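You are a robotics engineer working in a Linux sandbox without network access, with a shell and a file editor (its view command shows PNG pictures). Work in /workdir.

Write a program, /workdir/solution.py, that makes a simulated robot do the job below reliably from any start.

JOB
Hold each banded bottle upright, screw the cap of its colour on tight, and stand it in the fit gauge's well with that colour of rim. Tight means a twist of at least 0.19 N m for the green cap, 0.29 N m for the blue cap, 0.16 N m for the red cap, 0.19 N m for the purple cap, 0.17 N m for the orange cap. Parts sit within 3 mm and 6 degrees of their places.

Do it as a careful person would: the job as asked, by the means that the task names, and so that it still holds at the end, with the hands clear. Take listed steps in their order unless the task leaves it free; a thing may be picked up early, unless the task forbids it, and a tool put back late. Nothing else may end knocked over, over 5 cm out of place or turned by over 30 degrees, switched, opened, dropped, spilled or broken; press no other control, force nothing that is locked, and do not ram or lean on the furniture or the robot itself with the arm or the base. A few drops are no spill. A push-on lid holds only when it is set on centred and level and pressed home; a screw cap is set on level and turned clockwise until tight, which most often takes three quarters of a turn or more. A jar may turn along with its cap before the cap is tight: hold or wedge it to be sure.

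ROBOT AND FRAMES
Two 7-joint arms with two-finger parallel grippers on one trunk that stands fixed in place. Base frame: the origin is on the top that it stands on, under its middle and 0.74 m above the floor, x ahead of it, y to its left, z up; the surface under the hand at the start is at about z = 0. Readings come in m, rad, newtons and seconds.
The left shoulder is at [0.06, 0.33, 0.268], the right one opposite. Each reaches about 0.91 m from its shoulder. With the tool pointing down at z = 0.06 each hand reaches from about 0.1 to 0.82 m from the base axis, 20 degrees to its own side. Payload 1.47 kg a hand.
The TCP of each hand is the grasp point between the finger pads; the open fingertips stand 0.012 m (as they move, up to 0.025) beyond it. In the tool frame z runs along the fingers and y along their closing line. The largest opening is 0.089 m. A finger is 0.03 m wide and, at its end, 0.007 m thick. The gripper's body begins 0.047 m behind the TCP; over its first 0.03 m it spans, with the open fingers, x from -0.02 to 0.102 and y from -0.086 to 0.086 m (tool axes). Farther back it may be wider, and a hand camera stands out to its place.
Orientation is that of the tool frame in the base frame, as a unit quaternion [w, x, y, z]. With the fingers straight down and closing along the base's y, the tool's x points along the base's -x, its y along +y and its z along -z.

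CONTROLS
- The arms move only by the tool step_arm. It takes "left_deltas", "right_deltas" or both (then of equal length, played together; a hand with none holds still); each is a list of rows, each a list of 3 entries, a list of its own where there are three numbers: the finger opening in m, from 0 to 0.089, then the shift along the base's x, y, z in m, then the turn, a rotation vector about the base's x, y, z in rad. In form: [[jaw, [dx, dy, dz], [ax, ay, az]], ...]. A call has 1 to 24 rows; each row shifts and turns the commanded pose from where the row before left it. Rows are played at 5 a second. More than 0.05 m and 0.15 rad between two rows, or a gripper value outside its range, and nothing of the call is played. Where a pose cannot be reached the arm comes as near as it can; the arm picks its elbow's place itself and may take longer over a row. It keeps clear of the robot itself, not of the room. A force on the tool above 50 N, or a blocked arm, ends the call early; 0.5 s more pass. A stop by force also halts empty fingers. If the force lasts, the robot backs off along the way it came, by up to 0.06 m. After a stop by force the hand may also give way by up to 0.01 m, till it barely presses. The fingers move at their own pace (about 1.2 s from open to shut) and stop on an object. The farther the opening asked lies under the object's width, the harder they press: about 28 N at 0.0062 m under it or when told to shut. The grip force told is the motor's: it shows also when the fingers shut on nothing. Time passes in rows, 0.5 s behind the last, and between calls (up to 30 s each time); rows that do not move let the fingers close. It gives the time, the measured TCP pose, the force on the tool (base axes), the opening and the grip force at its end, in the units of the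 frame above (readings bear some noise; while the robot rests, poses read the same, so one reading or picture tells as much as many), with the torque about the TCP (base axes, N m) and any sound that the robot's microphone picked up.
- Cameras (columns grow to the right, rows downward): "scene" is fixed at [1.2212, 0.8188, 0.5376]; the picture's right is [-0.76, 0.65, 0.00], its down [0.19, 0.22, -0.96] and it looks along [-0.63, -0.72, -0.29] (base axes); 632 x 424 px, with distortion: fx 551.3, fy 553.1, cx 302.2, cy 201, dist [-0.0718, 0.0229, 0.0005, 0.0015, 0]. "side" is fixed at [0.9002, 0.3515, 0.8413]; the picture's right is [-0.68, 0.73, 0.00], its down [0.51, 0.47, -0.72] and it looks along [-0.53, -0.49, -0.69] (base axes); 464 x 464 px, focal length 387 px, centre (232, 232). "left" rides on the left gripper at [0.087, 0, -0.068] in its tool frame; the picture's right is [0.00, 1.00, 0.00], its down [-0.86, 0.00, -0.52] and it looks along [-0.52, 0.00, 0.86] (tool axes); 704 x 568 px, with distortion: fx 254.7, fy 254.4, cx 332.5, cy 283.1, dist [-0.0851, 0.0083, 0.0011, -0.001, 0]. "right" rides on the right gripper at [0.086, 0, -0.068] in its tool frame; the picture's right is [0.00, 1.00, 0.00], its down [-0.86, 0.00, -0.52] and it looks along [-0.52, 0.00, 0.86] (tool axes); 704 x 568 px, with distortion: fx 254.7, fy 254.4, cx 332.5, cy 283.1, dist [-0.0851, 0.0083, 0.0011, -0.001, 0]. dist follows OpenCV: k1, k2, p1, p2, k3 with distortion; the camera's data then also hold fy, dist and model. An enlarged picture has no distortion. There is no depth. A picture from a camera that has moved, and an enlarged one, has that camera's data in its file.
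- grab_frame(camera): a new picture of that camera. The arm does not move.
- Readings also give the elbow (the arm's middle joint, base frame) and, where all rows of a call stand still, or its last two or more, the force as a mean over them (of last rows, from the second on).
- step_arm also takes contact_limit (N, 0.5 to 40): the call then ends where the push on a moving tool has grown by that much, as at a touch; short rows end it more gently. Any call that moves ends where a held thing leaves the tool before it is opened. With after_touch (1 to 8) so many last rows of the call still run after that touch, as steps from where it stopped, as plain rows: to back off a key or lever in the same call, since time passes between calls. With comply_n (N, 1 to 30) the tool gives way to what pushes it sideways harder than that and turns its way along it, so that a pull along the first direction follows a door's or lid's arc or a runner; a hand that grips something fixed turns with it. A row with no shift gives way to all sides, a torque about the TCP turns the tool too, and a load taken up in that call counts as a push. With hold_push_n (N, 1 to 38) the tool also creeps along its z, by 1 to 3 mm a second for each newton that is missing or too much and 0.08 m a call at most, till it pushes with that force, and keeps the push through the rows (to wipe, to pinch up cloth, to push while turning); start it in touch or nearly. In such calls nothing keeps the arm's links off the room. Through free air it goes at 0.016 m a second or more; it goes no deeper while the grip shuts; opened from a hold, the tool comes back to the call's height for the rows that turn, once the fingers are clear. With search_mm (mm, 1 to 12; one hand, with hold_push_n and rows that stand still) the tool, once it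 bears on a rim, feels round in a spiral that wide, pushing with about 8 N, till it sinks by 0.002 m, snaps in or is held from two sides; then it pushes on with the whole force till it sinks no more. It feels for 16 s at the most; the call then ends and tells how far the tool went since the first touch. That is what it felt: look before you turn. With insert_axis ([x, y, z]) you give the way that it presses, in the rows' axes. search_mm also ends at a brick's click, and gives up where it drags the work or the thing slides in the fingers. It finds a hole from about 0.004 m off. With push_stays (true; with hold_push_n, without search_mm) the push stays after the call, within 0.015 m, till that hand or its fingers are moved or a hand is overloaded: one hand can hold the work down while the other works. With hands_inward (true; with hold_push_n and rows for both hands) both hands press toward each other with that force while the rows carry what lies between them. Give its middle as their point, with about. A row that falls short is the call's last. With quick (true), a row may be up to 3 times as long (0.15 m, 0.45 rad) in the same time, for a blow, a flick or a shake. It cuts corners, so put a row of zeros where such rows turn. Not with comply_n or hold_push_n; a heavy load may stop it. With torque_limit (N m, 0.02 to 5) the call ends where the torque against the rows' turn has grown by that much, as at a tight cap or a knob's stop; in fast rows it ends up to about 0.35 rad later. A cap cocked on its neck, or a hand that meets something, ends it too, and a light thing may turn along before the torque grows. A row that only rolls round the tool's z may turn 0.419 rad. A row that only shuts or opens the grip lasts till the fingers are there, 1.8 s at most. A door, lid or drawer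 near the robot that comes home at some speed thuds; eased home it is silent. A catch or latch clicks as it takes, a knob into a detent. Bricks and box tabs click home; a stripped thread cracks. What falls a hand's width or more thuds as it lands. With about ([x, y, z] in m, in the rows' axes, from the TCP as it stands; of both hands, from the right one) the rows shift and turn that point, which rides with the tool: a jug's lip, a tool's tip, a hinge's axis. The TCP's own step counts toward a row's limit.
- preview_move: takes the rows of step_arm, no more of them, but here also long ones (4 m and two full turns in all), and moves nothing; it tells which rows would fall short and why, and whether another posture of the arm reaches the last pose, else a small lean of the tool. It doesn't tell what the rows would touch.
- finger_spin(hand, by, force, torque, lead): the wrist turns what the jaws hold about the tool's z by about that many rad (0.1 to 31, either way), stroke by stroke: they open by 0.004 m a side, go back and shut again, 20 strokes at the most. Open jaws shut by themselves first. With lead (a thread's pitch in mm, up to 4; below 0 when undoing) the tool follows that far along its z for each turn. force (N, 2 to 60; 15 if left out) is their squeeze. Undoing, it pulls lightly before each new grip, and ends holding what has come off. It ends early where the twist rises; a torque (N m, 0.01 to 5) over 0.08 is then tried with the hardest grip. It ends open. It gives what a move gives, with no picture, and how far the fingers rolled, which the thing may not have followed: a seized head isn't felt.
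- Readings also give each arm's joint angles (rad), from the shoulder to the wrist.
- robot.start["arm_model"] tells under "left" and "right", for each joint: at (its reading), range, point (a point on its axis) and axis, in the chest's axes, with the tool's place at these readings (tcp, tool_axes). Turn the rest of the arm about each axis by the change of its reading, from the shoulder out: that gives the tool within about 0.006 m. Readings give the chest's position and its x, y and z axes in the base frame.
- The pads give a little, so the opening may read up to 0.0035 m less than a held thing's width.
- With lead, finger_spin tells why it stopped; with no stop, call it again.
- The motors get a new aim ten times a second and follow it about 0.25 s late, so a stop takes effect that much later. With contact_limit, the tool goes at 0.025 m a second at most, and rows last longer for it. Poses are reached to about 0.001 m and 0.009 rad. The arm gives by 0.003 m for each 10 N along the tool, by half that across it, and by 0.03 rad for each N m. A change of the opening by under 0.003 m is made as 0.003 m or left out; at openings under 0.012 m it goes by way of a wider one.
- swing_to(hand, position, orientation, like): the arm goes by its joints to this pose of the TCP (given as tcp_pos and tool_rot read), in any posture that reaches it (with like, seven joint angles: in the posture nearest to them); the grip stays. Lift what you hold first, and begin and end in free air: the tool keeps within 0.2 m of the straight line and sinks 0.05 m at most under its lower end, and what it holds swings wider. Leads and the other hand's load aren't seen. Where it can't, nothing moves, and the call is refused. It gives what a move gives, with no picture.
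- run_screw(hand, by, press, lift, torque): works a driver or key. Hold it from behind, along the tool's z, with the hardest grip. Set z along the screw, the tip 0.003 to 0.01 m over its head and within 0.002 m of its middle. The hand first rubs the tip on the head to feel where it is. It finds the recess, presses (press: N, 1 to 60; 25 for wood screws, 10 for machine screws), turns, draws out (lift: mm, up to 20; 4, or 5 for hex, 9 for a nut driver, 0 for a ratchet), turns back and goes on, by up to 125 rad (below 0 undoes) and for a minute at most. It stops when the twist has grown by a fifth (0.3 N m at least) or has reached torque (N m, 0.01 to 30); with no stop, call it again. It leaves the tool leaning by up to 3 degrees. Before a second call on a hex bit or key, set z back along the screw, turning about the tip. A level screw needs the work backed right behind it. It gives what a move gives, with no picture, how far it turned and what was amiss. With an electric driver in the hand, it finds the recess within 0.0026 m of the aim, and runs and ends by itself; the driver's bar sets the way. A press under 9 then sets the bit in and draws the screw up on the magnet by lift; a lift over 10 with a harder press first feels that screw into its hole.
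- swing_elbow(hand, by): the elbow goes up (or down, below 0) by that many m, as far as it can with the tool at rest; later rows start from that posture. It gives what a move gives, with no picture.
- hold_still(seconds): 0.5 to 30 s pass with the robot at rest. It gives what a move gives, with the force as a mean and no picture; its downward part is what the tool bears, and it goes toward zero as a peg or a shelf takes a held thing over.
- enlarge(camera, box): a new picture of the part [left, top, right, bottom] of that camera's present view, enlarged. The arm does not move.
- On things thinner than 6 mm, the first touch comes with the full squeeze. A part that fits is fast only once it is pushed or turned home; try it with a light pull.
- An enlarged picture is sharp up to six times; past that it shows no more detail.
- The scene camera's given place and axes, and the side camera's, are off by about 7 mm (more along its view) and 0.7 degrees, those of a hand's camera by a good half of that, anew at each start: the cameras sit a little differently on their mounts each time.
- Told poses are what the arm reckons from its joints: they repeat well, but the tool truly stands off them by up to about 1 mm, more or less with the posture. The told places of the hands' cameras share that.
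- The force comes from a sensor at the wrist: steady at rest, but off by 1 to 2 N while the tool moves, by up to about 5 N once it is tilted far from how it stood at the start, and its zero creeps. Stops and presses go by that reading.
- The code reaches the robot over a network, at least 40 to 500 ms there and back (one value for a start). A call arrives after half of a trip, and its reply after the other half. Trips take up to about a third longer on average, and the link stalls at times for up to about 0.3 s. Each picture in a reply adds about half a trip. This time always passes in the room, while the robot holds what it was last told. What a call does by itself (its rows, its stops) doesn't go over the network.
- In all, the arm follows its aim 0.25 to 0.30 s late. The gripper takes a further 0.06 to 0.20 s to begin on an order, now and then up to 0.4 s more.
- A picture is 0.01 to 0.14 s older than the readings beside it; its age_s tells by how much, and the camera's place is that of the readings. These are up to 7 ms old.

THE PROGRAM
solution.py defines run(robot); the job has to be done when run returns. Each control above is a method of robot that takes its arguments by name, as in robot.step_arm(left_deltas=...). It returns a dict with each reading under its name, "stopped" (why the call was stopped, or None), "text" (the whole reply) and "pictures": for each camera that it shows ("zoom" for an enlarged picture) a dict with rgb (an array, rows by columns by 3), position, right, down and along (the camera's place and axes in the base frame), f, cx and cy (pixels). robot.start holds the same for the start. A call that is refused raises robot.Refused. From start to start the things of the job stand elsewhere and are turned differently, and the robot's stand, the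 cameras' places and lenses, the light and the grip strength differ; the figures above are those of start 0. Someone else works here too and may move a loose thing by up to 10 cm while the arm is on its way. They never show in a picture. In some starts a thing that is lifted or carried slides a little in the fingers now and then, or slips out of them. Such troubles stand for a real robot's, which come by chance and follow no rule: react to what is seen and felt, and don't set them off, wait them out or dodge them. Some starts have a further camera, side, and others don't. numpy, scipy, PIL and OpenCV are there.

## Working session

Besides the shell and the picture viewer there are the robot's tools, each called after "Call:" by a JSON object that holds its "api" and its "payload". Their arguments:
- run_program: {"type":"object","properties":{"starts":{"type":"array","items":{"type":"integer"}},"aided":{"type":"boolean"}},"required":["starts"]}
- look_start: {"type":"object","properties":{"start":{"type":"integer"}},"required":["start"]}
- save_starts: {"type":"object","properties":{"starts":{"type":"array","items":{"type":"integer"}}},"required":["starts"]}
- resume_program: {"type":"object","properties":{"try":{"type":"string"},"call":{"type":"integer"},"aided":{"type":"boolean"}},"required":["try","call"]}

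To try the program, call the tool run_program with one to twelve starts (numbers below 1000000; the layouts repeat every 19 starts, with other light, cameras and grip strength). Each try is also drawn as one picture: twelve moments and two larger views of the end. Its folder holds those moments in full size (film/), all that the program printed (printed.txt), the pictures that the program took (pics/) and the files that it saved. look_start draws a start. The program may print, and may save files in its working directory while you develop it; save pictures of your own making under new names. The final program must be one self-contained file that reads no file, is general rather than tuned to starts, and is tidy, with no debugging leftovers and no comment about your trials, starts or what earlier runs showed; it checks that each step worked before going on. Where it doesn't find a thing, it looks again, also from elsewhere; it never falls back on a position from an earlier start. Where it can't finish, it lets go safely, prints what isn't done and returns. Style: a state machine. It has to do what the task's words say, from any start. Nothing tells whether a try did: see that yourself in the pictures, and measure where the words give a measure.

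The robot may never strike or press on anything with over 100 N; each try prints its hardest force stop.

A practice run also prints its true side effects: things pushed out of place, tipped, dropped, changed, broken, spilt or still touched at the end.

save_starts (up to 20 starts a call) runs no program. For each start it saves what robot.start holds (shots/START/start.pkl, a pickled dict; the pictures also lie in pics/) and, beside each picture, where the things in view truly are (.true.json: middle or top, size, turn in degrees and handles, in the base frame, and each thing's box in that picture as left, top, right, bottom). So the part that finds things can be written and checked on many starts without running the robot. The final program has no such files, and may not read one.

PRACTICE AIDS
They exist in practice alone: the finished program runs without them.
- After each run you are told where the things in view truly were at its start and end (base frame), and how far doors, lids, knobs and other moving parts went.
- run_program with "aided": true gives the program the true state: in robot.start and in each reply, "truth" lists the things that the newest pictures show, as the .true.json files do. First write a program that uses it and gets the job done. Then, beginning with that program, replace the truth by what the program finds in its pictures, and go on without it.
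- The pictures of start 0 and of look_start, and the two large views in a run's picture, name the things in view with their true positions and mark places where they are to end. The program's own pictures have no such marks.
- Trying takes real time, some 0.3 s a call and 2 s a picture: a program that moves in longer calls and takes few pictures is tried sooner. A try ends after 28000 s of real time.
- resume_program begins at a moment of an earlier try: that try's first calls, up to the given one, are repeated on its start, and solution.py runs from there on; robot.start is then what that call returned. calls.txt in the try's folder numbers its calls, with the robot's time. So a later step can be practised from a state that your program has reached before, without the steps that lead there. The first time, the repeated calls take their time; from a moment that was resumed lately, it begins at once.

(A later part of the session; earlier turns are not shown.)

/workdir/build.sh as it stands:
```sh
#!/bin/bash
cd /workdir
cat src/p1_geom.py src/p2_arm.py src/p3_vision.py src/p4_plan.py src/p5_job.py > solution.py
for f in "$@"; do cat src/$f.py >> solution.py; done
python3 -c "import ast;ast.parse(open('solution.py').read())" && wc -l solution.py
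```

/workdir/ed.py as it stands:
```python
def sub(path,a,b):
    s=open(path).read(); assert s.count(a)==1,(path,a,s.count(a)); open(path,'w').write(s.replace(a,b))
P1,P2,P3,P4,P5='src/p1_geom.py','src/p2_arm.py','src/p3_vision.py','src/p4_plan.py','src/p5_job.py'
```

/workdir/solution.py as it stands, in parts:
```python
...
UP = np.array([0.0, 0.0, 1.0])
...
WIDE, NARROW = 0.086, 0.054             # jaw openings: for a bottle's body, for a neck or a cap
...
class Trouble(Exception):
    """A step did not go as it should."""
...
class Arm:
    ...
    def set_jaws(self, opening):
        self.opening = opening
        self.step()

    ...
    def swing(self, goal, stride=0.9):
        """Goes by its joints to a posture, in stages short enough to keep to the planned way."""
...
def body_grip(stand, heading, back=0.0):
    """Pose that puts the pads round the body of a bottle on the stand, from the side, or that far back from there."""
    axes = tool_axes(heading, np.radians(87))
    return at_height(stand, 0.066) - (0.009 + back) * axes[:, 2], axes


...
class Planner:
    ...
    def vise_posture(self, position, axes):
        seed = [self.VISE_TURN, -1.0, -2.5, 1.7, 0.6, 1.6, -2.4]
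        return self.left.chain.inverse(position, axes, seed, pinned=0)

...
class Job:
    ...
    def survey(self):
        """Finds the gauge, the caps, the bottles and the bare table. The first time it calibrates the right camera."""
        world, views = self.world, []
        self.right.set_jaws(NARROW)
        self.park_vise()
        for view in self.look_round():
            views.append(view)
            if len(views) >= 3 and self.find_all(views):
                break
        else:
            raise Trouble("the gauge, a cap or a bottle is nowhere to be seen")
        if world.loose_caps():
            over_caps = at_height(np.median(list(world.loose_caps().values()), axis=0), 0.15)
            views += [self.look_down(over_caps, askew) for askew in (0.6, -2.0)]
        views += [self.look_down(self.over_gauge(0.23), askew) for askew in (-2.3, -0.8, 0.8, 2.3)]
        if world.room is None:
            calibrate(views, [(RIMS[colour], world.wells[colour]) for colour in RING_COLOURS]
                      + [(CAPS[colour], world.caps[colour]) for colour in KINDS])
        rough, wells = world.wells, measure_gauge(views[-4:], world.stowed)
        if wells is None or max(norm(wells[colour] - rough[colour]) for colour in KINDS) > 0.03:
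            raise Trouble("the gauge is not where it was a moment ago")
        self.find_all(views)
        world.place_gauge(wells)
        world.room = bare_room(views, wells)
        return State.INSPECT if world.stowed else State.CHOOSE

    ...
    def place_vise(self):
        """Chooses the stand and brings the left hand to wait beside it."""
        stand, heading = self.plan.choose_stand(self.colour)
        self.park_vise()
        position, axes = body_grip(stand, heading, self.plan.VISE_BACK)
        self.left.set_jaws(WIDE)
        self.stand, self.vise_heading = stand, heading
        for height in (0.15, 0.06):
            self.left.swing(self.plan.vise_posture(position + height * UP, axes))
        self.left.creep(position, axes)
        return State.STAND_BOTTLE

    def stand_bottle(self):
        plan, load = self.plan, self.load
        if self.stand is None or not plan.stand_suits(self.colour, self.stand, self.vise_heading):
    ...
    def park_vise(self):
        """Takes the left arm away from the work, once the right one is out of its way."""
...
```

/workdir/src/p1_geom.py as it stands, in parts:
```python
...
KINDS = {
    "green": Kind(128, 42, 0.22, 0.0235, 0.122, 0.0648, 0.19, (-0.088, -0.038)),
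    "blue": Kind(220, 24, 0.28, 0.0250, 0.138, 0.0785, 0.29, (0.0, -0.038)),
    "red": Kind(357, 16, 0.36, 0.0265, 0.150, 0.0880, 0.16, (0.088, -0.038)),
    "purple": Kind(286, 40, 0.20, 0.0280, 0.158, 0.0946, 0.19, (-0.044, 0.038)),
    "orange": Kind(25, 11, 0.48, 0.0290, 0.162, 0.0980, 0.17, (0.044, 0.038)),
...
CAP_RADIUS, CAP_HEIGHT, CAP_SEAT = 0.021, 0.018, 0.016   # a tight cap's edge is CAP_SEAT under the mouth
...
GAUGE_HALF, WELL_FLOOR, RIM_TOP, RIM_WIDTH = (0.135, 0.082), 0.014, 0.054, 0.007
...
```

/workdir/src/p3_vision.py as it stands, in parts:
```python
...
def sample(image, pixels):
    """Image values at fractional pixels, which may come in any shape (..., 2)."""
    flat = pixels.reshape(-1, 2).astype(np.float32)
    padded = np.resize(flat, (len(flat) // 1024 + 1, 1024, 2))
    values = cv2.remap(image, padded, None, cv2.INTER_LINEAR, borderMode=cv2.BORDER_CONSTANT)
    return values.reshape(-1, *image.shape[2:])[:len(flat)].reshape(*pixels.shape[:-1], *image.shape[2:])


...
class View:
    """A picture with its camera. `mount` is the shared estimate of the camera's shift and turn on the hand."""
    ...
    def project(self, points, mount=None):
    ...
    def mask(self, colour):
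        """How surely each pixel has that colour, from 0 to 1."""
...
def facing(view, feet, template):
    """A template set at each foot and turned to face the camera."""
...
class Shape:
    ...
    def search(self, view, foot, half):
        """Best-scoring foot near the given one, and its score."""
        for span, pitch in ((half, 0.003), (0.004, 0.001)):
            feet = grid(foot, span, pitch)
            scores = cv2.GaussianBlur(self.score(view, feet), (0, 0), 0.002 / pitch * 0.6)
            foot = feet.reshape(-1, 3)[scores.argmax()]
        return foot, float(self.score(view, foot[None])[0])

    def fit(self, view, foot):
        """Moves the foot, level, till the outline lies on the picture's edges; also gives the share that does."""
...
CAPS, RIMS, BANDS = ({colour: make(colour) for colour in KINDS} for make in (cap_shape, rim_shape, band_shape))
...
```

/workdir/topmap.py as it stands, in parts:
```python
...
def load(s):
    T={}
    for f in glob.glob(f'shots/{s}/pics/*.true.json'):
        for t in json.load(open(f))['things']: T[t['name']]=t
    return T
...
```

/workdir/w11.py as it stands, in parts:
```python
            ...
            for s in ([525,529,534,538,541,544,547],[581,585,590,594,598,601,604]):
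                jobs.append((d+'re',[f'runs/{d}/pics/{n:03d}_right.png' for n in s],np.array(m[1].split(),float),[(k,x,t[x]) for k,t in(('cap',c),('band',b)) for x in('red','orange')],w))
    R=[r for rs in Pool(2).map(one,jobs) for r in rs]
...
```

```bash
cd /workdir && python3 - <<'EOF'
from ed import *
sub(P5, '''        self.park_vise()
        position, axes = body_grip(stand, heading, self.plan.VISE_BACK)
        self.left.set_jaws(WIDE)
        self.stand, self.vise_heading = stand, heading
        for height in (0.15, 0.06):
            self.left.swing(self.plan.vise_posture(position + height * UP, axes))
''', '''        position, axes = body_grip(stand, heading, self.plan.VISE_BACK)
        way = [self.plan.vise_posture(position + height * UP, axes) for height in (0.15, 0.06)]
        if any(joints is None for joints in way):
            raise Trouble("the left hand cannot come down beside the stand")
        self.park_vise()
        self.left.set_jaws(WIDE)
        self.stand, self.vise_heading = stand, heading
        for joints in way:
            self.left.swing(joints)
''')
EOF
./build.sh && md5sum solution.py && awk 'length>120' solution.py | wc -l && grep -nE "open\(|pickle|import os|truth|log\(|start [0-9]|trial|debug|TODO|sleep" solution.py; echo '--- prints'; grep -n "print(" solution.py; python3 -m pyflakes solution.py 2>&1 | head; OMP_NUM_THREADS=1 timeout 500 python3 mc.py none "[0,5,9,15]" "[0]"
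```

```text
1448 solution.py
7a2c9648587c7a804a78124e30208ae6  solution.py
0
--- prints
941:                print(f"{state.name} ({self.colour or 'all'}): {trouble}")
947:                print(f"{colour}: tightened to {self.twists[colour]:.2f} N m and standing in its well")
949:                print(f"NOT DONE: the {colour} bottle is capped but not in its well")
951:                print(f"NOT DONE: the {colour} bottle is neither capped tight nor in its well")
1250:                print(f"a lookout is left out: {trouble}")
python3.13: No module named pyflakes
0 0 5 V back 0.384 cpu 3   
5 0 5 V back 0.370 cpu 6   
9 0 5 Vw back 0.421 cpu 5   
15 0 5 Vw back 0.402 cpu 4   
```

Call:
{"api": "run_program", "payload": {"starts": [410001,410002,410003,410004,410005,410006,410007,410008,410009,410010,410011,410012]}}

```text
start 410001: the program ran to its end; ended at 965 s after 527 calls; force stops 0; side effects: none; picture: runs/025_start410001/film.png
truly, at the start (base frame, m): fit gauge middle [0.416, -0.116, 0.027], turned -41.0 degrees; green banded bottle middle [0.585, -0.278, 0.065], turned 135.0 degrees; blue banded bottle middle [0.654, -0.235, 0.069], turned -125.0 degrees; red banded bottle middle [0.559, -0.357, 0.079], turned -41.0 degrees; purple banded bottle middle [0.517, -0.477, 0.079], turned 174.0 degrees; orange banded bottle middle [0.698, -0.432, 0.085], turned -32.0 degrees; green cap middle [0.174, 0.062, 0.013], turned 35.0 degrees; blue cap middle [0.193, 0.161, 0.013], turned 35.0 degrees; red cap middle [0.273, 0.046, 0.013], turned 35.0 degrees; purple cap middle [0.233, 0.103, 0.013], turned 35.0 degrees; orange cap middle [0.134, 0.119, 0.013], turned 35.0 degrees; cap tray middle [0.204, 0.083, 0.006], turned 125.0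 degrees; bottle tray middle [0.612, -0.371, 0.006], turned 135.0 degrees
truly, at the end (base frame, m): fit gauge middle [0.416, -0.116, 0.027], turned -41.0 degrees; green banded bottle middle [0.327, -0.086, 0.075], turned 101.0 degrees; blue banded bottle middle [0.392, -0.143, 0.083], turned -53.0 degrees; red banded bottle middle [0.458, -0.202, 0.089], turned 58.0 degrees; purple banded bottle middle [0.409, -0.059, 0.093], turned 99.0 degrees; orange banded bottle middle [0.473, -0.118, 0.095], turned 145.0 degrees; green cap middle [0.327, -0.086, 0.13], turned -27.0 degrees; blue cap middle [0.392, -0.143, 0.146], turned 126.0 degrees; red cap middle [0.458, -0.202, 0.158], turned 126.0 degrees; purple cap middle [0.409, -0.059, 0.166], turned -70.0 degrees; orange cap middle [0.473, -0.118, 0.17], turned -168.0 degrees; cap tray middle [0.204, 0.083, 0.006], turned 125.0 degrees; bottle tray middle [0.612, -0.371, 0.006], turned 135.0 degrees
green: tightened to 0.29 N m and standing in its well
blue: tightened to 0.45 N m and standing in its well
red: tightened to 0.25 N m and standing in its well
purple: tightened to 0.28 N m and standing in its well
orange: tightened to 0.27 N m and standing in its well

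start 410002: the program ran to its end; ended at 1059 s after 564 calls; force stops 0; side effects: none; picture: runs/025_start410002/film.png
truly, at the start (base frame, m): fit gauge middle [0.349, -0.199, 0.027], turned 120.0 degrees; green banded bottle middle [0.585, -0.278, 0.065], turned 135.0 degrees; blue banded bottle middle [0.706, -0.381, 0.073], turned -64.0 degrees; red banded bottle middle [0.664, -0.245, 0.075], turned 49.0 degrees; purple banded bottle middle [0.538, -0.384, 0.083], turned -75.0 degrees; orange banded bottle middle [0.642, -0.474, 0.085], turned 146.0 degrees; green cap middle [0.156, 0.064, 0.013], turned 55.0 degrees; blue cap middle [0.14, 0.163, 0.013], turned 55.0 degrees; red cap middle [0.255, 0.082, 0.013], turned 55.0 degrees; purple cap middle [0.197, 0.122, 0.013], turned 55.0 degrees; orange cap middle [0.099, 0.104, 0.013], turned 55.0 degrees; bottle tray middle [0.612, -0.371, 0.006], turned 135.0 degrees
truly, at the end (base frame, m): fit gauge middle [0.349, -0.199, 0.027], turned 120.0 degrees; green banded bottle middle [0.426, -0.256, 0.075], turned -90.0 degrees; blue banded bottle middle [0.383, -0.18, 0.083], turned 164.0 degrees; red banded bottle middle [0.337, -0.104, 0.089], turned -50.0 degrees; purple banded bottle middle [0.338, -0.258, 0.093], turned -6.0 degrees; orange banded bottle middle [0.293, -0.179, 0.095], turned 141.0 degrees; green cap middle [0.426, -0.256, 0.13], turned 141.0 degrees; blue cap middle [0.383, -0.18, 0.146], turned -92.0 degrees; red cap middle [0.337, -0.104, 0.158], turned -88.0 degrees; purple cap middle [0.338, -0.258, 0.166], turned 85.0 degrees; orange cap middle [0.293, -0.179, 0.17], turned 19.0 degrees; cap tray middle [0.177, 0.093, 0.006], turned 145.0 degrees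; bottle tray middle [0.612, -0.371, 0.006], turned 135.0 degrees
TAKE_CAP (red): the jaws did not find the cap (gap 0.0000)
green: tightened to 0.30 N m and standing in its well
blue: tightened to 0.42 N m and standing in its well
red: tightened to 0.26 N m and standing in its well
purple: tightened to 0.28 N m and standing in its well
orange: tightened to 0.28 N m and standing in its well

start 410003: the program ran to its end; ended at 980 s after 526 calls; force stops 0; side effects: none; picture: runs/025_start410003/film.png
truly, at the start (base frame, m): fit gauge middle [0.38, -0.167, 0.027], turned 147.0 degrees; green banded bottle middle [0.585, -0.278, 0.065], turned 135.0 degrees; blue banded bottle middle [0.551, -0.393, 0.073], turned -59.0 degrees; red banded bottle middle [0.705, -0.41, 0.079], turned 1.0 degrees; purple banded bottle middle [0.451, -0.417, 0.079], turned -89.0 degrees; orange banded bottle middle [0.633, -0.472, 0.085], turned -3.0 degrees; green cap middle [0.171, 0.05, 0.013], turned 57.0 degrees; blue cap middle [0.151, 0.148, 0.013], turned 57.0 degrees; red cap middle [0.269, 0.072, 0.013], turned 57.0 degrees; purple cap middle [0.21, 0.11, 0.013], turned 57.0 degrees; orange cap middle [0.113, 0.087, 0.013], turned 57.0 degrees; cap tray middle [0.191, 0.08, 0.006], turned 147.0 degrees; bottle tray middle [0.612, -0.371, 0.006], turned 135.0 degrees
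truly, at the end (base frame, m): fit gauge middle [0.38, -0.167, 0.027], turned 147.0 degrees; green banded bottle middle [0.473, -0.184, 0.075], turned -70.0 degrees; blue banded bottle middle [0.401, -0.136, 0.083], turned -178.0 degrees; red banded bottle middle [0.328, -0.087, 0.089], turned -65.0 degrees; purple banded bottle middle [0.396, -0.223, 0.093], turned 23.0 degrees; orange banded bottle middle [0.321, -0.175, 0.095], turned 2.0 degrees; green cap middle [0.473, -0.184, 0.13], turned 168.0 degrees; blue cap middle [0.401, -0.136, 0.146], turned -79.0 degrees; red cap middle [0.328, -0.087, 0.158], turned 6.0 degrees; purple cap middle [0.396, -0.223, 0.166], turned -145.0 degrees; orange cap middle [0.321, -0.175, 0.17], turned 33.0 degrees; cap tray middle [0.191, 0.08, 0.006], turned 147.0 degrees; bottle tray middle [0.612, -0.371, 0.006], turned 135.0 degrees
green: tightened to 0.29 N m and standing in its well
blue: tightened to 0.41 N m and standing in its well
red: tightened to 0.24 N m and standing in its well
purple: tightened to 0.29 N m and standing in its well
orange: tightened to 0.28 N m and standing in its well

start 410004: the program ran to its end; ended at 1074 s after 567 calls; force stops 0; side effects: none; picture: runs/025_start410004/film.png
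truly, at the start (base frame, m): fit gauge middle [0.363, -0.114, 0.027], turned 87.0 degrees; green banded bottle middle [0.545, -0.245, 0.065], turned 136.0 degrees; blue banded bottle middle [0.465, -0.433, 0.069], turned 131.0 degrees; red banded bottle middle [0.573, -0.387, 0.079], turned 167.0 degrees; purple banded bottle middle [0.494, -0.311, 0.083], turned 126.0 degrees; orange banded bottle middle [0.536, -0.479, 0.081], turned -165.0 degrees; green cap middle [0.128, 0.07, 0.013], turned 38.0 degrees; blue cap middle [0.141, 0.169, 0.013], turned 38.0 degrees; red cap middle [0.227, 0.059, 0.013], turned 38.0 degrees; purple cap middle [0.184, 0.114, 0.013], turned 38.0 degrees; orange cap middle [0.085, 0.125, 0.013], turned 38.0 degrees; bottle tray middle [0.574, -0.338, 0.006], turned 136.0 degrees; cap tray middle [0.156, 0.092, 0.006], turned 128.0 degrees
truly, at the end (base frame, m): fit gauge middle [0.363, -0.114, 0.027], turned 87.0 degrees; green banded bottle middle [0.397, -0.205, 0.075], turned -129.0 degrees; blue banded bottle middle [0.402, -0.118, 0.083], turned -46.0 degrees; red banded bottle middle [0.406, -0.027, 0.089], turned -6.0 degrees; purple banded bottle middle [0.323, -0.156, 0.093], turned 167.0 degrees; orange banded bottle middle [0.328, -0.068, 0.095], turned 161.0 degrees; green cap middle [0.397, -0.205, 0.13], turned 151.0 degrees; blue cap middle [0.402, -0.118, 0.146], turned -176.0 degrees; red cap middle [0.406, -0.027, 0.158], turned -137.0 degrees; purple cap middle [0.323, -0.156, 0.166], turned 58.0 degrees; orange cap middle [0.328, -0.068, 0.17], turned -32.0 degrees; cap tray middle [0.156, 0.092, 0.006], turned 128.0 degrees; bottle tray middle [0.574, -0.338, 0.006], turned 136.0 degrees
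TAKE_CAP (green): the jaws did not find the cap (gap 0.0000)
STOW (red): the gauge is not to be seen under the hand
green: tightened to 0.33 N m and standing in its well
blue: tightened to 0.46 N m and standing in its well
red: tightened to 0.28 N m and standing in its well
purple: tightened to 0.30 N m and standing in its well
orange: tightened to 0.27 N m and standing in its well

start 410005: the program ran to its end; ended at 1034 s after 542 calls; force stops 0; side effects: none; picture: runs/025_start410005/film.png
truly, at the start (base frame, m): fit gauge middle [0.425, -0.237, 0.027], turned 15.0 degrees; green banded bottle middle [0.652, -0.334, 0.065], turned 137.0 degrees; blue banded bottle middle [0.776, -0.45, 0.073], turned 137.0 degrees; red banded bottle middle [0.72, -0.376, 0.079], turned -95.0 degrees; purple banded bottle middle [0.539, -0.507, 0.079], turned 22.0 degrees; orange banded bottle middle [0.713, -0.537, 0.085], turned -116.0 degrees; green cap middle [0.209, -0.005, 0.013], turned 38.0 degrees; blue cap middle [0.223, 0.094, 0.013], turned 38.0 degrees; red cap middle [0.309, -0.016, 0.013], turned 38.0 degrees; purple cap middle [0.266, 0.039, 0.013], turned 38.0 degrees; orange cap middle [0.166, 0.05, 0.013], turned 38.0 degrees; cap tray middle [0.238, 0.017, 0.006], turned 128.0 degrees; bottle tray middle [0.682, -0.426, 0.006], turned 137.0 degrees
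truly, at the end (base frame, m): fit gauge middle [0.425, -0.237, 0.027], turned 15.0 degrees; green banded bottle middle [0.352, -0.299, 0.075], turned 166.0 degrees; blue banded bottle middle [0.436, -0.273, 0.083], turned -91.0 degrees; red banded bottle middle [0.521, -0.252, 0.089], turned 60.0 degrees; purple banded bottle middle [0.373, -0.214, 0.093], turned 11.0 degrees; orange banded bottle middle [0.46, -0.188, 0.095], turned 124.0 degrees; green cap middle [0.352, -0.299, 0.13], turned 24.0 degrees; blue cap middle [0.436, -0.273, 0.146], turned 160.0 degrees; red cap middle [0.521, -0.252, 0.158], turned -154.0 degrees; purple cap middle [0.373, -0.214, 0.166], turned -15.0 degrees; orange cap middle [0.46, -0.188, 0.17], turned -90.0 degrees; cap tray middle [0.238, 0.017, 0.006], turned 128.0 degrees
green: tightened to 0.30 N m and standing in its well
blue: tightened to 0.45 N m and standing in its well
red: tightened to 0.24 N m and standing in its well
purple: tightened to 0.30 N m and standing in its well
orange: tightened to 0.29 N m and standing in its well

start 410006: the program ran to its end; ended at 990 s after 526 calls; force stops 0; side effects: none; picture: runs/025_start410006/film.png
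truly, at the start (base frame, m): fit gauge middle [0.444, -0.234, 0.027], turned -120.0 degrees; green banded bottle middle [0.673, -0.325, 0.065], turned 128.0 degrees; blue banded bottle middle [0.791, -0.458, 0.073], turned 1.0 degrees; red banded bottle middle [0.725, -0.392, 0.079], turned 128.0 degrees; purple banded bottle middle [0.528, -0.486, 0.079], turned -89.0 degrees; orange banded bottle middle [0.661, -0.434, 0.085], turned -59.0 degrees; green cap middle [0.246, -0.022, 0.013], turned 53.0 degrees; blue cap middle [0.232, 0.078, 0.013], turned 53.0 degrees; red cap middle [0.345, -0.006, 0.013], turned 53.0 degrees; purple cap middle [0.289, 0.036, 0.013], turned 53.0 degrees; orange cap middle [0.19, 0.02, 0.013], turned 53.0 degrees; cap tray middle [0.267, 0.007, 0.006], turned 143.0 degrees; bottle tray middle [0.688, -0.421, 0.006], turned 128.0 degrees
truly, at the end (base frame, m): fit gauge middle [0.518, -0.214, 0.027], turned -120.0 degrees; green banded bottle middle [0.529, -0.118, 0.075], turned 69.0 degrees; blue banded bottle middle [0.485, -0.196, 0.083], turned -58.0 degrees; red banded bottle middle [0.442, -0.272, 0.089], turned 162.0 degrees; purple banded bottle middle [0.572, -0.195, 0.093], turned 148.0 degrees; orange banded bottle middle [0.529, -0.273, 0.095], turned 42.0 degrees; green cap middle [0.529, -0.118, 0.13], turned -40.0 degrees; blue cap middle [0.485, -0.196, 0.146], turned -11.0 degrees; red cap middle [0.442, -0.272, 0.158], turned -1.0 degrees; purple cap middle [0.572, -0.195, 0.166], turned -122.0 degrees; orange cap middle [0.529, -0.273, 0.17], turned 112.0 degrees; cap tray middle [0.267, 0.007, 0.006], turned 143.0 degrees; bottle tray middle [0.688, -0.421, 0.006], turned 128.0 degrees
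STOW (purple): the gauge is not where it was
green: tightened to 0.28 N m and standing in its well
blue: tightened to 0.43 N m and standing in its well
red: tightened to 0.24 N m and standing in its well
purple: tightened to 0.30 N m and standing in its well
orange: tightened to 0.28 N m and standing in its well

start 410007: the program ran to its end; ended at 1090 s after 549 calls; force stops 0; side effects: none; picture: runs/025_start410007/film.png
truly, at the start (base frame, m): fit gauge middle [0.369, -0.105, 0.027], turned 39.0 degrees; green banded bottle middle [0.585, -0.278, 0.065], turned 135.0 degrees; blue banded bottle middle [0.687, -0.402, 0.073], turned 36.0 degrees; red banded bottle middle [0.726, -0.313, 0.075], turned 45.0 degrees; purple banded bottle middle [0.575, -0.404, 0.083], turned -149.0 degrees; orange banded bottle middle [0.478, -0.437, 0.081], turned 26.0 degrees; green cap middle [0.167, 0.064, 0.013], turned 38.0 degrees; blue cap middle [0.182, 0.163, 0.013], turned 38.0 degrees; red cap middle [0.267, 0.052, 0.013], turned 38.0 degrees; purple cap middle [0.224, 0.108, 0.013], turned 38.0 degrees; orange cap middle [0.125, 0.119, 0.013], turned 38.0 degrees; cap tray middle [0.196, 0.086, 0.006], turned 128.0 degrees; bottle tray middle [0.612, -0.371, 0.006], turned 135.0 degrees
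truly, at the end (base frame, m): fit gauge middle [0.369, -0.105, 0.027], turned 39.0 degrees; green banded bottle middle [0.325, -0.191, 0.075], turned 179.0 degrees; blue banded bottle middle [0.393, -0.134, 0.083], turned 167.0 degrees; red banded bottle middle [0.46, -0.081, 0.089], turned -142.0 degrees; purple banded bottle middle [0.312, -0.103, 0.093], turned -152.0 degrees; orange banded bottle middle [0.378, -0.047, 0.095], turned -65.0 degrees; green cap middle [0.325, -0.191, 0.13], turned 86.0 degrees; blue cap middle [0.393, -0.134, 0.146], turned 155.0 degrees; red cap middle [0.46, -0.081, 0.158], turned -144.0 degrees; purple cap middle [0.312, -0.103, 0.166], turned 11.0 degrees; orange cap middle [0.378, -0.047, 0.17], turned -81.0 degrees; cap tray middle [0.196, 0.086, 0.006], turned 128.0 degrees
green: tightened to 0.32 N m and standing in its well
blue: tightened to 0.44 N m and standing in its well
red: tightened to 0.27 N m and standing in its well
purple: tightened to 0.31 N m and standing in its well
orange: tightened to 0.27 N m and standing in its well

start 410008: the program ran to its end; ended at 1212 s after 574 calls; force stops 0; side effects: none; picture: runs/025_start410008/film.png
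truly, at the start (base frame, m): fit gauge middle [0.301, -0.109, 0.027], turned 11.0 degrees; green banded bottle middle [0.521, -0.192, 0.065], turned 134.0 degrees; blue banded bottle middle [0.516, -0.466, 0.069], turned 43.0 degrees; red banded bottle middle [0.491, -0.279, 0.079], turned 129.0 degrees; purple banded bottle middle [0.39, -0.342, 0.079], turned -18.0 degrees; orange banded bottle middle [0.594, -0.379, 0.085], turned 139.0 degrees; green cap middle [0.105, 0.097, 0.013], turned 57.0 degrees; blue cap middle [0.084, 0.195, 0.013], turned 57.0 degrees; red cap middle [0.202, 0.12, 0.013], turned 57.0 degrees; purple cap middle [0.143, 0.157, 0.013], turned 57.0 degrees; orange cap middle [0.046, 0.134, 0.013], turned 57.0 degrees; bottle tray middle [0.546, -0.286, 0.006], turned 134.0 degrees; cap tray middle [0.124, 0.127, 0.006], turned 147.0 degrees
truly, at the end (base frame, m): fit gauge middle [0.301, -0.109, 0.027], turned 11.0 degrees; green banded bottle middle [0.223, -0.162, 0.075], turned 140.0 degrees; blue banded bottle middle [0.309, -0.146, 0.083], turned -165.0 degrees; red banded bottle middle [0.393, -0.129, 0.089], turned -81.0 degrees; purple banded bottle middle [0.253, -0.079, 0.093], turned -62.0 degrees; orange banded bottle middle [0.336, -0.064, 0.095], turned 30.0 degrees; green cap middle [0.223, -0.162, 0.13], turned 156.0 degrees; blue cap middle [0.309, -0.146, 0.146], turned 23.0 degrees; red cap middle [0.393, -0.129, 0.158], turned -158.0 degrees; purple cap middle [0.253, -0.079, 0.166], turned -29.0 degrees; orange cap middle [0.336, -0.064, 0.17], turned -96.0 degrees; cap tray middle [0.124, 0.127, 0.006], turned 147.0 degrees; bottle tray middle [0.546, -0.286, 0.006], turned 134.0 degrees
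TAKE_CAP (red): the jaws did not find the cap (gap 0.0000)
green: tightened to 0.28 N m and standing in its well
blue: tightened to 0.45 N m and standing in its well
red: tightened to 0.26 N m and standing in its well
purple: tightened to 0.30 N m and standing in its well
orange: tightened to 0.29 N m and standing in its well

start 410009: the program ran to its end; ended at 974 s after 516 calls; force stops 0; side effects: none; picture: runs/025_start410009/film.png
truly, at the start (base frame, m): fit gauge middle [0.391, -0.178, 0.027], turned 73.0 degrees; green banded bottle middle [0.585, -0.278, 0.065], turned 135.0 degrees; blue banded bottle middle [0.65, -0.315, 0.073], turned -132.0 degrees; red banded bottle middle [0.494, -0.449, 0.075], turned 35.0 degrees; purple banded bottle middle [0.568, -0.533, 0.079], turned 95.0 degrees; orange banded bottle middle [0.566, -0.364, 0.085], turned 118.0 degrees; green cap middle [0.201, 0.044, 0.013], turned 35.0 degrees; blue cap middle [0.22, 0.142, 0.013], turned 35.0 degrees; red cap middle [0.3, 0.027, 0.013], turned 35.0 degrees; purple cap middle [0.26, 0.085, 0.013], turned 35.0 degrees; orange cap middle [0.161, 0.101, 0.013], turned 35.0 degrees; bottle tray middle [0.612, -0.371, 0.006], turned 135.0 degrees; cap tray middle [0.23, 0.064, 0.006], turned 125.0 degrees
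truly, at the end (base frame, m): fit gauge middle [0.391, -0.178, 0.027], turned 73.0 degrees; green banded bottle middle [0.404, -0.273, 0.075], turned -95.0 degrees; blue banded bottle middle [0.429, -0.187, 0.083], turned 0.0 degrees; red banded bottle middle [0.453, -0.105, 0.089], turned -85.0 degrees; purple banded bottle middle [0.342, -0.21, 0.093], turned 143.0 degrees; orange banded bottle middle [0.368, -0.123, 0.095], turned 44.0 degrees; green cap middle [0.404, -0.273, 0.13], turned 141.0 degrees; blue cap middle [0.429, -0.187, 0.146], turned 167.0 degrees; red cap middle [0.453, -0.105, 0.158], turned -173.0 degrees; purple cap middle [0.342, -0.21, 0.166], turned 23.0 degrees; orange cap middle [0.368, -0.123, 0.17], turned -60.0 degrees; cap tray middle [0.23, 0.064, 0.006], turned 125.0 degrees; bottle tray middle [0.612, -0.371, 0.006], turned 135.0 degrees
green: tightened to 0.29 N m and standing in its well
blue: tightened to 0.43 N m and standing in its well
red: tightened to 0.25 N m and standing in its well
purple: tightened to 0.28 N m and standing in its well
orange: tightened to 0.28 N m and standing in its well

start 410010: the program ran to its end; ended at 1091 s after 571 calls; force stops 0; side effects: none; picture: runs/025_start410010/film.png
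truly, at the start (base frame, m): fit gauge middle [0.272, -0.12, 0.027], turned 57.0 degrees; green banded bottle middle [0.479, -0.172, 0.065], turned 135.0 degrees; blue banded bottle middle [0.379, -0.347, 0.069], turned 100.0 degrees; red banded bottle middle [0.612, -0.196, 0.075], turned -54.0 degrees; purple banded bottle middle [0.43, -0.239, 0.083], turned 65.0 degrees; orange banded bottle middle [0.575, -0.326, 0.085], turned 99.0 degrees; green cap middle [0.113, 0.106, 0.013], turned 50.0 degrees; blue cap middle [0.106, 0.206, 0.013], turned 50.0 degrees; red cap middle [0.213, 0.115, 0.013], turned 50.0 degrees; purple cap middle [0.16, 0.161, 0.013], turned 50.0 degrees; orange cap middle [0.06, 0.151, 0.013], turned 50.0 degrees; bottle tray middle [0.506, -0.265, 0.006], turned 135.0 degrees; cap tray middle [0.136, 0.133, 0.006], turned 140.0 degrees
truly, at the end (base frame, m): fit gauge middle [0.272, -0.12, 0.027], turned 57.0 degrees; green banded bottle middle [0.257, -0.214, 0.075], turned 25.0 degrees; blue banded bottle middle [0.305, -0.139, 0.083], turned -121.0 degrees; red banded bottle middle [0.354, -0.066, 0.089], turned 114.0 degrees; purple banded bottle middle [0.216, -0.134, 0.093], turned 62.0 degrees; orange banded bottle middle [0.265, -0.063, 0.095], turned 10.0 degrees; green cap middle [0.257, -0.214, 0.13], turned 5.0 degrees; blue cap middle [0.305, -0.139, 0.146], turned 94.0 degrees; red cap middle [0.354, -0.066, 0.158], turned -116.0 degrees; purple cap middle [0.216, -0.134, 0.166], turned 38.0 degrees; orange cap middle [0.265, -0.063, 0.17], turned -36.0 degrees; cap tray middle [0.136, 0.133, 0.006], turned 140.0 degrees; bottle tray middle [0.506, -0.265, 0.006], turned 135.0 degrees
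TAKE_CAP (green): the hand met something over the cap
green: tightened to 0.34 N m and standing in its well
blue: tightened to 0.45 N m and standing in its well
red: tightened to 0.27 N m and standing in its well
purple: tightened to 0.29 N m and standing in its well
orange: tightened to 0.28 N m and standing in its well

start 410011: the program ran to its end; ended at 1230 s after 536 calls; force stops 0; side effects: none; picture: runs/025_start410011/film.png
truly, at the start (base frame, m): fit gauge middle [0.566, -0.293, 0.027], turned 51.0 degrees; green banded bottle middle [0.726, -0.419, 0.065], turned 135.0 degrees; blue banded bottle middle [0.797, -0.585, 0.073], turned 44.0 degrees; red banded bottle middle [0.894, -0.479, 0.075], turned 43.0 degrees; purple banded bottle middle [0.64, -0.604, 0.079], turned 148.0 degrees; orange banded bottle middle [0.747, -0.512, 0.085], turned 75.0 degrees; green cap middle [0.285, -0.084, 0.013], turned 54.0 degrees; blue cap middle [0.271, 0.016, 0.013], turned 54.0 degrees; red cap middle [0.384, -0.067, 0.013], turned 54.0 degrees; purple cap middle [0.328, -0.026, 0.013], turned 54.0 degrees; orange cap middle [0.229, -0.042, 0.013], turned 54.0 degrees; cap tray middle [0.306, -0.055, 0.006], turned 144.0 degrees
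truly, at the end (base frame, m): fit gauge middle [0.566, -0.293, 0.027], turned 51.0 degrees; green banded bottle middle [0.541, -0.386, 0.075], turned -144.0 degrees; blue banded bottle middle [0.594, -0.317, 0.083], turned -164.0 degrees; red banded bottle middle [0.65, -0.25, 0.089], turned -101.0 degrees; purple banded bottle middle [0.507, -0.303, 0.093], turned 162.0 degrees; orange banded bottle middle [0.562, -0.236, 0.095], turned -6.0 degrees; green cap middle [0.541, -0.386, 0.13], turned -108.0 degrees; blue cap middle [0.594, -0.317, 0.146], turned 134.0 degrees; red cap middle [0.65, -0.25, 0.158], turned -130.0 degrees; purple cap middle [0.507, -0.303, 0.166], turned 169.0 degrees; orange cap middle [0.562, -0.236, 0.17], turned -40.0 degrees; cap tray middle [0.306, -0.055, 0.006], turned 144.0 degrees; bottle tray middle [0.753, -0.513, 0.006], turned 135.0 degrees
green: tightened to 0.29 N m and standing in its well
blue: tightened to 0.44 N m and standing in its well
red: tightened to 0.28 N m and standing in its well
purple: tightened to 0.30 N m and standing in its well
orange: tightened to 0.29 N m and standing in its well

start 410012: the program ran to its end; ended at 1020 s after 527 calls; force stops 0; side effects: none; picture: runs/025_start410012/film.png
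truly, at the start (base frame, m): fit gauge middle [0.415, -0.276, 0.027], turned -154.0 degrees; green banded bottle middle [0.631, -0.358, 0.065], turned 142.0 degrees; blue banded bottle middle [0.722, -0.537, 0.073], turned 50.0 degrees; red banded bottle middle [0.783, -0.463, 0.079], turned -151.0 degrees; purple banded bottle middle [0.588, -0.465, 0.083], turned -96.0 degrees; orange banded bottle middle [0.636, -0.577, 0.081], turned -118.0 degrees; green cap middle [0.26, -0.008, 0.013], turned 44.0 degrees; blue cap middle [0.263, 0.093, 0.013], turned 44.0 degrees; red cap middle [0.36, -0.008, 0.013], turned 44.0 degrees; purple cap middle [0.311, 0.042, 0.013], turned 44.0 degrees; orange cap middle [0.211, 0.043, 0.013], turned 44.0 degrees; cap tray middle [0.285, 0.017, 0.006], turned 134.0 degrees
truly, at the end (base frame, m): fit gauge middle [0.415, -0.276, 0.027], turned -154.0 degrees; green banded bottle middle [0.476, -0.204, 0.075], turned 3.0 degrees; blue banded bottle middle [0.399, -0.243, 0.083], turned -1.0 degrees; red banded bottle middle [0.318, -0.281, 0.089], turned -155.0 degrees; purple banded bottle middle [0.472, -0.289, 0.093], turned 65.0 degrees; orange banded bottle middle [0.393, -0.329, 0.095], turned -45.0 degrees; green cap middle [0.476, -0.204, 0.13], turned -74.0 degrees; blue cap middle [0.399, -0.243, 0.146], turned -20.0 degrees; red cap middle [0.318, -0.281, 0.158], turned -54.0 degrees; purple cap middle [0.472, -0.289, 0.166], turned -95.0 degrees; orange cap middle [0.393, -0.329, 0.17], turned 94.0 degrees; cap tray middle [0.285, 0.017, 0.006], turned 134.0 degrees; bottle tray middle [0.67, -0.448, 0.006], turned 142.0 degrees
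green: tightened to 0.30 N m and standing in its well
blue: tightened to 0.45 N m and standing in its well
red: tightened to 0.25 N m and standing in its well
purple: tightened to 0.28 N m and standing in its well
orange: tightened to 0.27 N m and standing in its well
```

```bash
cd /workdir && for s in 410002 410004 410008 410010 410006; do echo $s $(ls runs/025_start$s/pics/*.png | wc -l); ls runs/025_start$s/pics/*.png | xargs -n1 basename | sed 's/_right.png//;s/_left.png/L/' | tr '\n' ' '; echo; grep grab runs/025_start$s/calls.txt | awk '{printf "%s@%d ",$1,$2}'; echo; done; cat mont.py; cat runs/025_start410002/pics/$(ls runs/025_start410002/pics | grep json | head -1) | head -c 500
```

```text
410002 51
000L 000 000_scene.png 000_side.png 010 014 020 027 032 037 040 044 047 052 069 075L 102 152 154 164 168 177 183L 207 255 257 267 272 285 291L 316 364 366 374 380 391 397L 423 450 454 457 501 503 512 518 529 534L 560 605 607 616 
8@14 12@19 17@26 22@41 26@50 30@54 33@58 36@62 39@65 43@88 56@111 61@125 83@166 127@242 129@248 137@264 141@269 149@284 154@298 176@345 220@423 222@429 231@446 236@454 248@473 253@488 277@529 322@611 324@617 332@631 337@641 348@660 353@674 378@720 404@766 408@770 411@778 453@853 455@859 464@871 469@879 480@899 485@913 510@960 553@1040 555@1046 564@1058 
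410004 53
000L 000 000_scene.png 000_side.png 011 016 022 029 034 039 043 046 050 055 072 078L 105 155 157 167 171 181 186L 211 259 262 271 275 284 290L 317 347 352 355 402 404 414 418 427 433L 458 503 506 515 519 528 534L 560 604 606 609 611 621 
9@14 13@19 18@26 23@41 27@50 31@54 34@58 37@61 40@65 44@89 57@113 62@127 84@172 128@250 130@256 139@269 142@274 151@289 156@302 178@345 223@423 225@429 234@444 238@450 246@466 251@479 276@530 305@587 309@592 312@600 357@680 359@686 368@699 372@705 381@721 386@734 410@778 454@856 456@862 465@878 469@884 478@901 483@916 508@963 551@1040 553@1046 556@1055 558@1061 567@1074 
410008 51
000L 000 000_scene.png 000_side.png 012 017 023 030 035 040 044 048 051 055 072 078L 109 159 161 170 173 182 188L 219 254 258 262 309 311 320 324 334 339L 366 412 414 424 427 436 441L 467 512 514 523 528 537 542L 569 617 619 629 
9@18 13@24 18@33 23@49 27@59 31@64 34@69 37@73 40@78 43@100 56@128 61@143 86@196 130@284 132@291 140@307 143@312 151@330 156@346 184@402 217@466 221@471 224@480 268@569 270@575 278@590 282@597 291@616 296@631 321@688 365@776 367@782 377@799 380@803 388@819 393@834 418@890 461@978 463@985 472@1001 476@1006 485@1024 490@1040 516@1093 562@1185 564@1191 574@1211 
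410010 51
000L 000 000_scene.png 000_side.png 012 017 024 031 036 041 045 048 052 056 073 079L 110 172 174 184 187 196 202L 229 274 276 285 289 298 303L 328 355 360 363 417 419 430 434 444 449L 475 520 522 530 535 543 548L 574 616 618 627 
10@17 14@22 19@29 24@43 28@53 32@57 35@61 38@65 41@68 44@90 57@115 62@130 87@182 142@271 144@277 153@290 156@294 164@307 169@321 194@369 235@446 237@452 245@466 249@471 257@487 262@501 285@549 311@599 315@604 318@613 369@708 371@714 382@733 386@740 395@755 400@769 425@815 468@895 470@901 478@917 482@922 490@936 495@949 520@996 561@1072 563@1078 571@1090 
410006 49
000L 000 000_scene.png 000_side.png 011 016 022 029 034 039 042 046 049 054 071 077L 108 158 160 162 172 178 190 196L 220 266 269 277 281 292 298L 325 369 371 381 385 395 401L 424 466 469 477 482 495 500L 524 566 568 578 
9@15 13@20 18@27 23@41 27@49 31@54 34@57 37@61 40@65 44@87 57@110 62@125 88@172 131@248 133@251 135@257 144@271 149@280 160@298 165@313 187@355 230@429 232@435 240@449 244@456 254@475 259@489 284@538 326@614 328@620 337@634 341@640 351@659 356@673 378@717 419@789 421@795 429@808 434@816 446@838 451@852 474@897 515@971 517@977 526@990 
import cv2,sys,numpy as np
def mont(files,out,cols,scale=1.0):
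    ims=[cv2.imread(f) for f in files]
    h=max(i.shape[0] for i in ims); w=max(i.shape[1] for i in ims)
    rows=(len(ims)+cols-1)//cols
    M=np.zeros((rows*h,cols*w,3),np.uint8)
    for k,i in enumerate(ims):
        M[k//cols*h:k//cols*h+i.shape[0],k%cols*w:k%cols*w+i.shape[1]]=i
    if scale!=1: M=cv2.resize(M,None,fx=scale,fy=scale,interpolation=cv2.INTER_AREA if scale<1 else cv2.INTER_CUBIC)
    cv2.imwrite(out,M)
if __name__=='__main__':
    mont(sys.argv[4:],sys.argv[1],int(sys.argv[2]),float(sys.argv[3]))
{"position": [0.4473, 0.0016, 0.3417], "right": [0.0014, 1.0, -0.0009], "down": [0.8562, -0.0007, 0.5168], "along": [0.5168, -0.0016, -0.8562], "f": 254.7, "cx": 332.5, "cy": 283.1, "fy": 254.4, "dist": [-0.0851, 0.0083, 0.0011, -0.001, 0], "model": "radial", "age_s": 0.095}
```

```bash
cd /workdir && P() { s=$1; shift; for n in "$@"; do echo -n "runs/025_start$s/pics/${n}_right.png "; done; }; python3 mont.py v/m1.png 4 0.5 $(P 410002 423 450 454 457) $(P 410004 317 347 352 355) $(P 410008 219 254 258 262) $(P 410010 328 355 360 363); python3 mont.py v/m2.png 3 0.65 $(P 410004 604 606 609 611 621) $(P 410006 158)
```

```text
(no output)
```

View /workdir/v/m1.png

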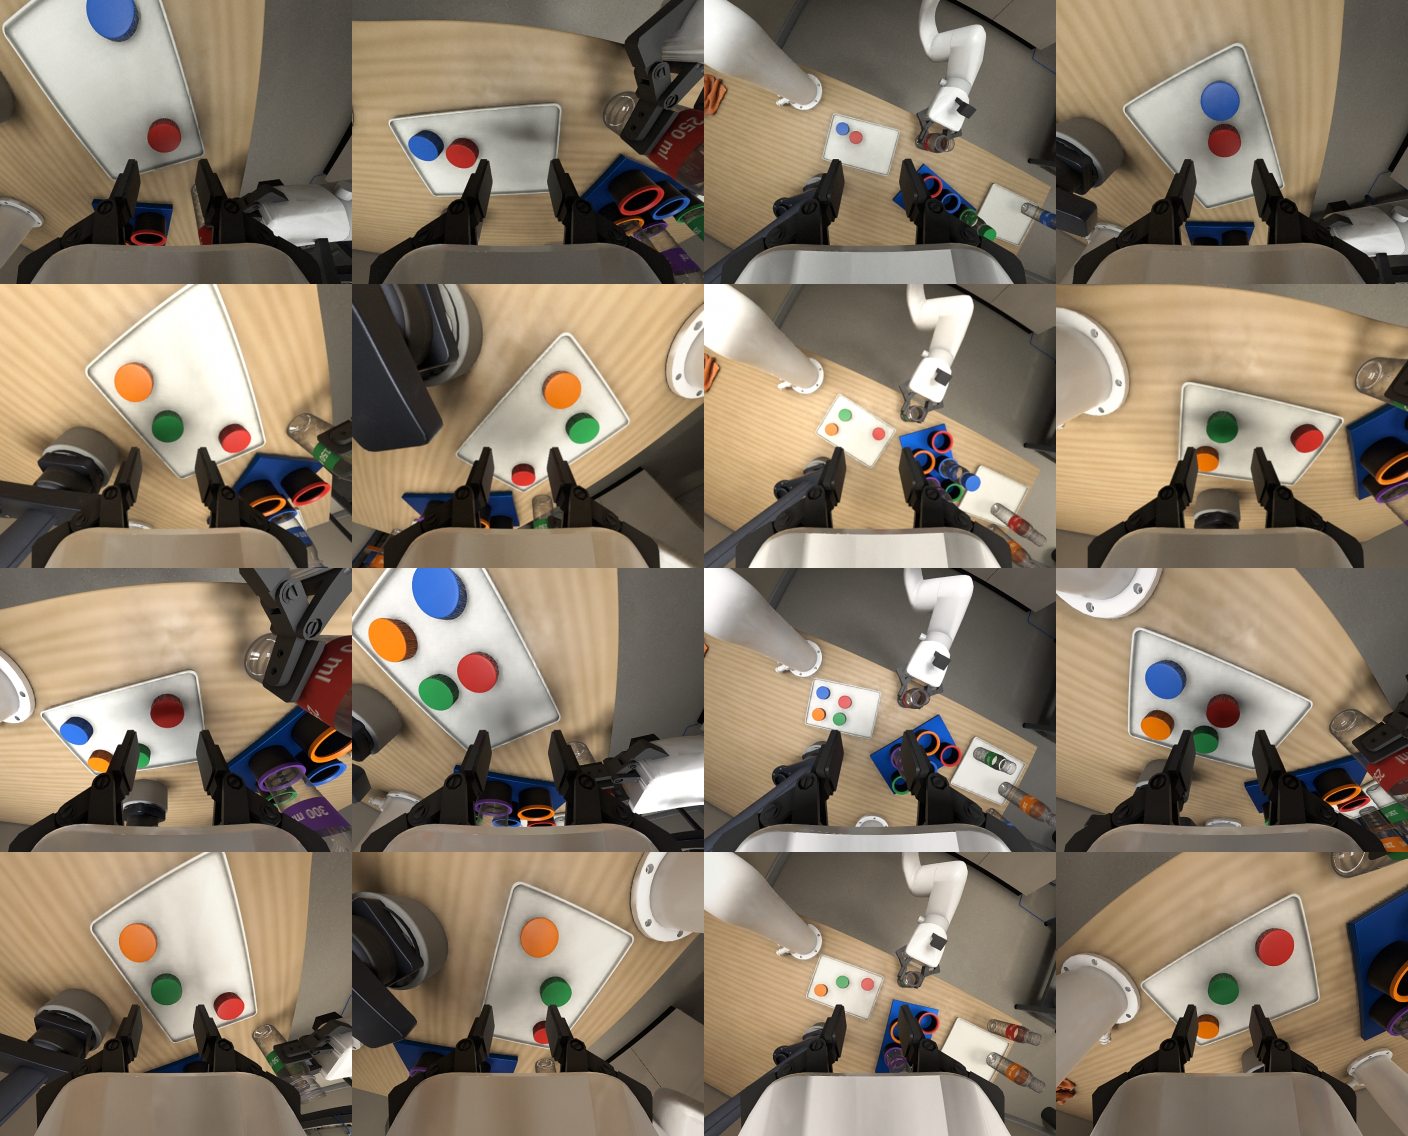

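View /workdir/v/m2.png

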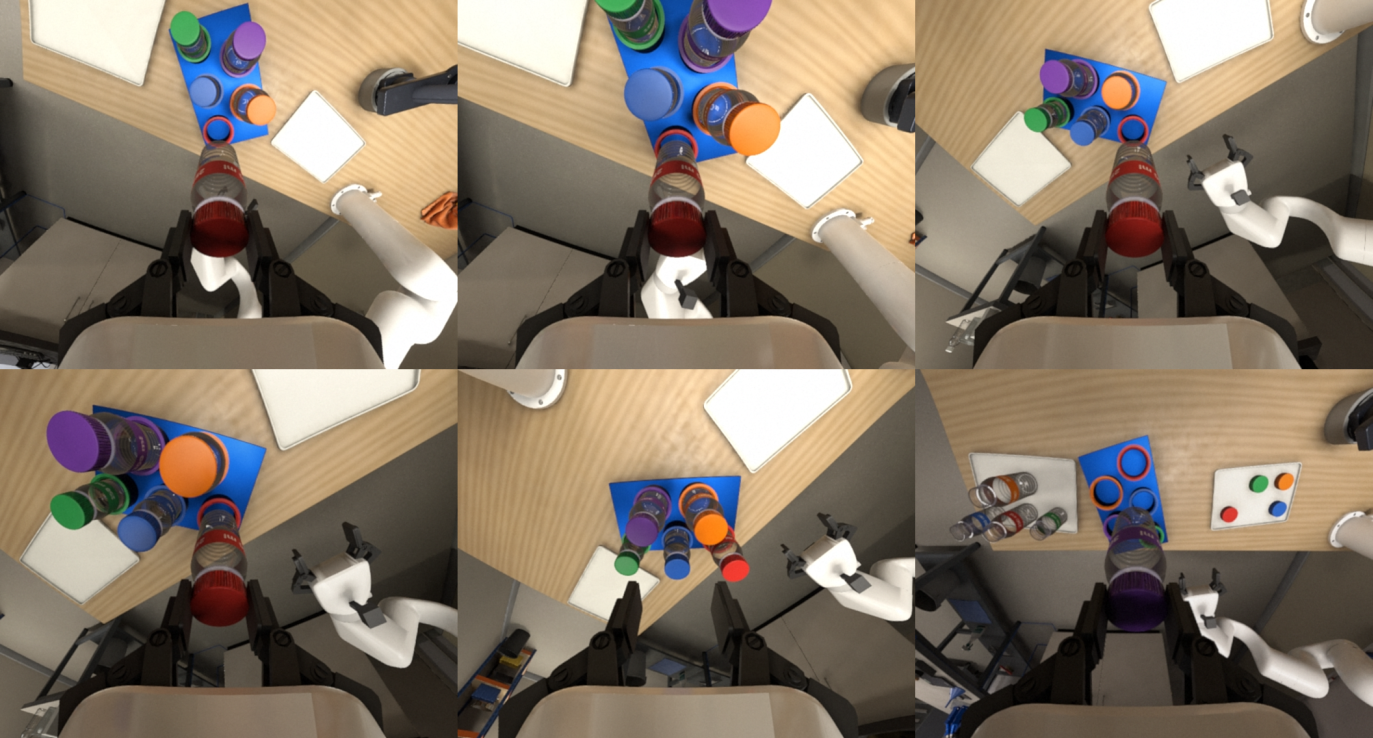

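```bash
cd /workdir && cat > w15.py <<'EOF'
import json,glob,sys
exec(open('src/p1_geom.py').read()); exec(open('src/p3_vision.py').read())
np.set_printoptions(precision=3,suppress=True,linewidth=200)
def view(f):
    d=json.load(open(f[:-4]+'.json')); d['rgb']=cv2.imread(f)[...,::-1]; return View(d,np.zeros(6))
v=view('runs/025_start410004/pics/606_right.png')
ends={'green':(.397,-.205),'blue':(.402,-.118),'purple':(.323,-.156),'orange':(.328,-.068)}
for c,p in ends.items():
    foot=np.array([*p,WELL_FLOOR+KINDS[c].height-CAP_SEAT]); f,s=CAPS[c].search(v,foot,.012); g,sh=CAPS[c].fit(v,f)
    print(c,'score %.2f share %.2f'%(s,sh),'off',(g-foot)[:2],'hsv',np.median(sample(v.hsv,v.project(facing(v,f,CAPS[c].inside))),axis=0))
foot=np.array([.406,-.028,WELL_FLOOR]); f,s=RIMS['red'].search(v,foot,.012); print('red rim',s,RIMS['red'].fit(v,f)[1])
h,s,val=cv2.split(v.hsv); wood=s[(np.abs(h-33)<13)&(np.abs(s-.35)<.2)&(val>.25)]; print('wood sat pct',np.percentile(wood,[10,50,90]))
cv2.imwrite('v/m3.png',np.hstack([cv2.imread('runs/025_start410004/pics/606_right.png')[:330,100:620],np.dstack([v.mask('orange')*255]*3).astype(np.uint8)[:330,100:620]]))
EOF
python3 w15.py; cat w13.py | head -40
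```

```text
green score 0.00 share 0.00 off [-0.016 -0.016] hsv [0. 0. 0.]
blue score 0.58 share 0.00 off [0.002 0.006] hsv [221.093   0.517   0.701]
purple score 0.53 share 0.00 off [0.005 0.01 ] hsv [275.008   0.484   0.231]
orange score 1.00 share 0.67 off [-0.     0.004] hsv [29.503  0.698  0.998]
red rim 0.6583833694458008 0.4444444444444444
wood sat pct [0.176 0.29  0.381]
import pickle,re,sys,glob
from numpy import array
exec(open('w1.py').read().split("if __name__")[0].replace("def gauge_marks","def _gm"))
np.set_printoptions(precision=1,suppress=True,linewidth=220)
for d in sys.argv[1:]:
    pics,(mount,bottles,caps,wells)=run_pics(d)
    for f,state,col,n,stowed in pics:
        if state=='inspect':
            v=View(load_pic(f),mount); o=[]
            for c in stowed+[col]:
                p=wells[c]+(KINDS[c].height-CAP_SEAT)*UP
                foot,sc=CAPS[c].search(v,p,.012); f2,sh=CAPS[c].fit(v,foot); ok=CAPS[c].locate(v,p) is not None
                if not ok or norm(f2-p)>.004: o.append(f'{c} sc {sc:.2f} share {sh:.2f} off {norm(f2-p)*1000:.1f} px {v.project(p).round()}')
            if o: print(d,f.split('/')[-1],col,n,o)
```

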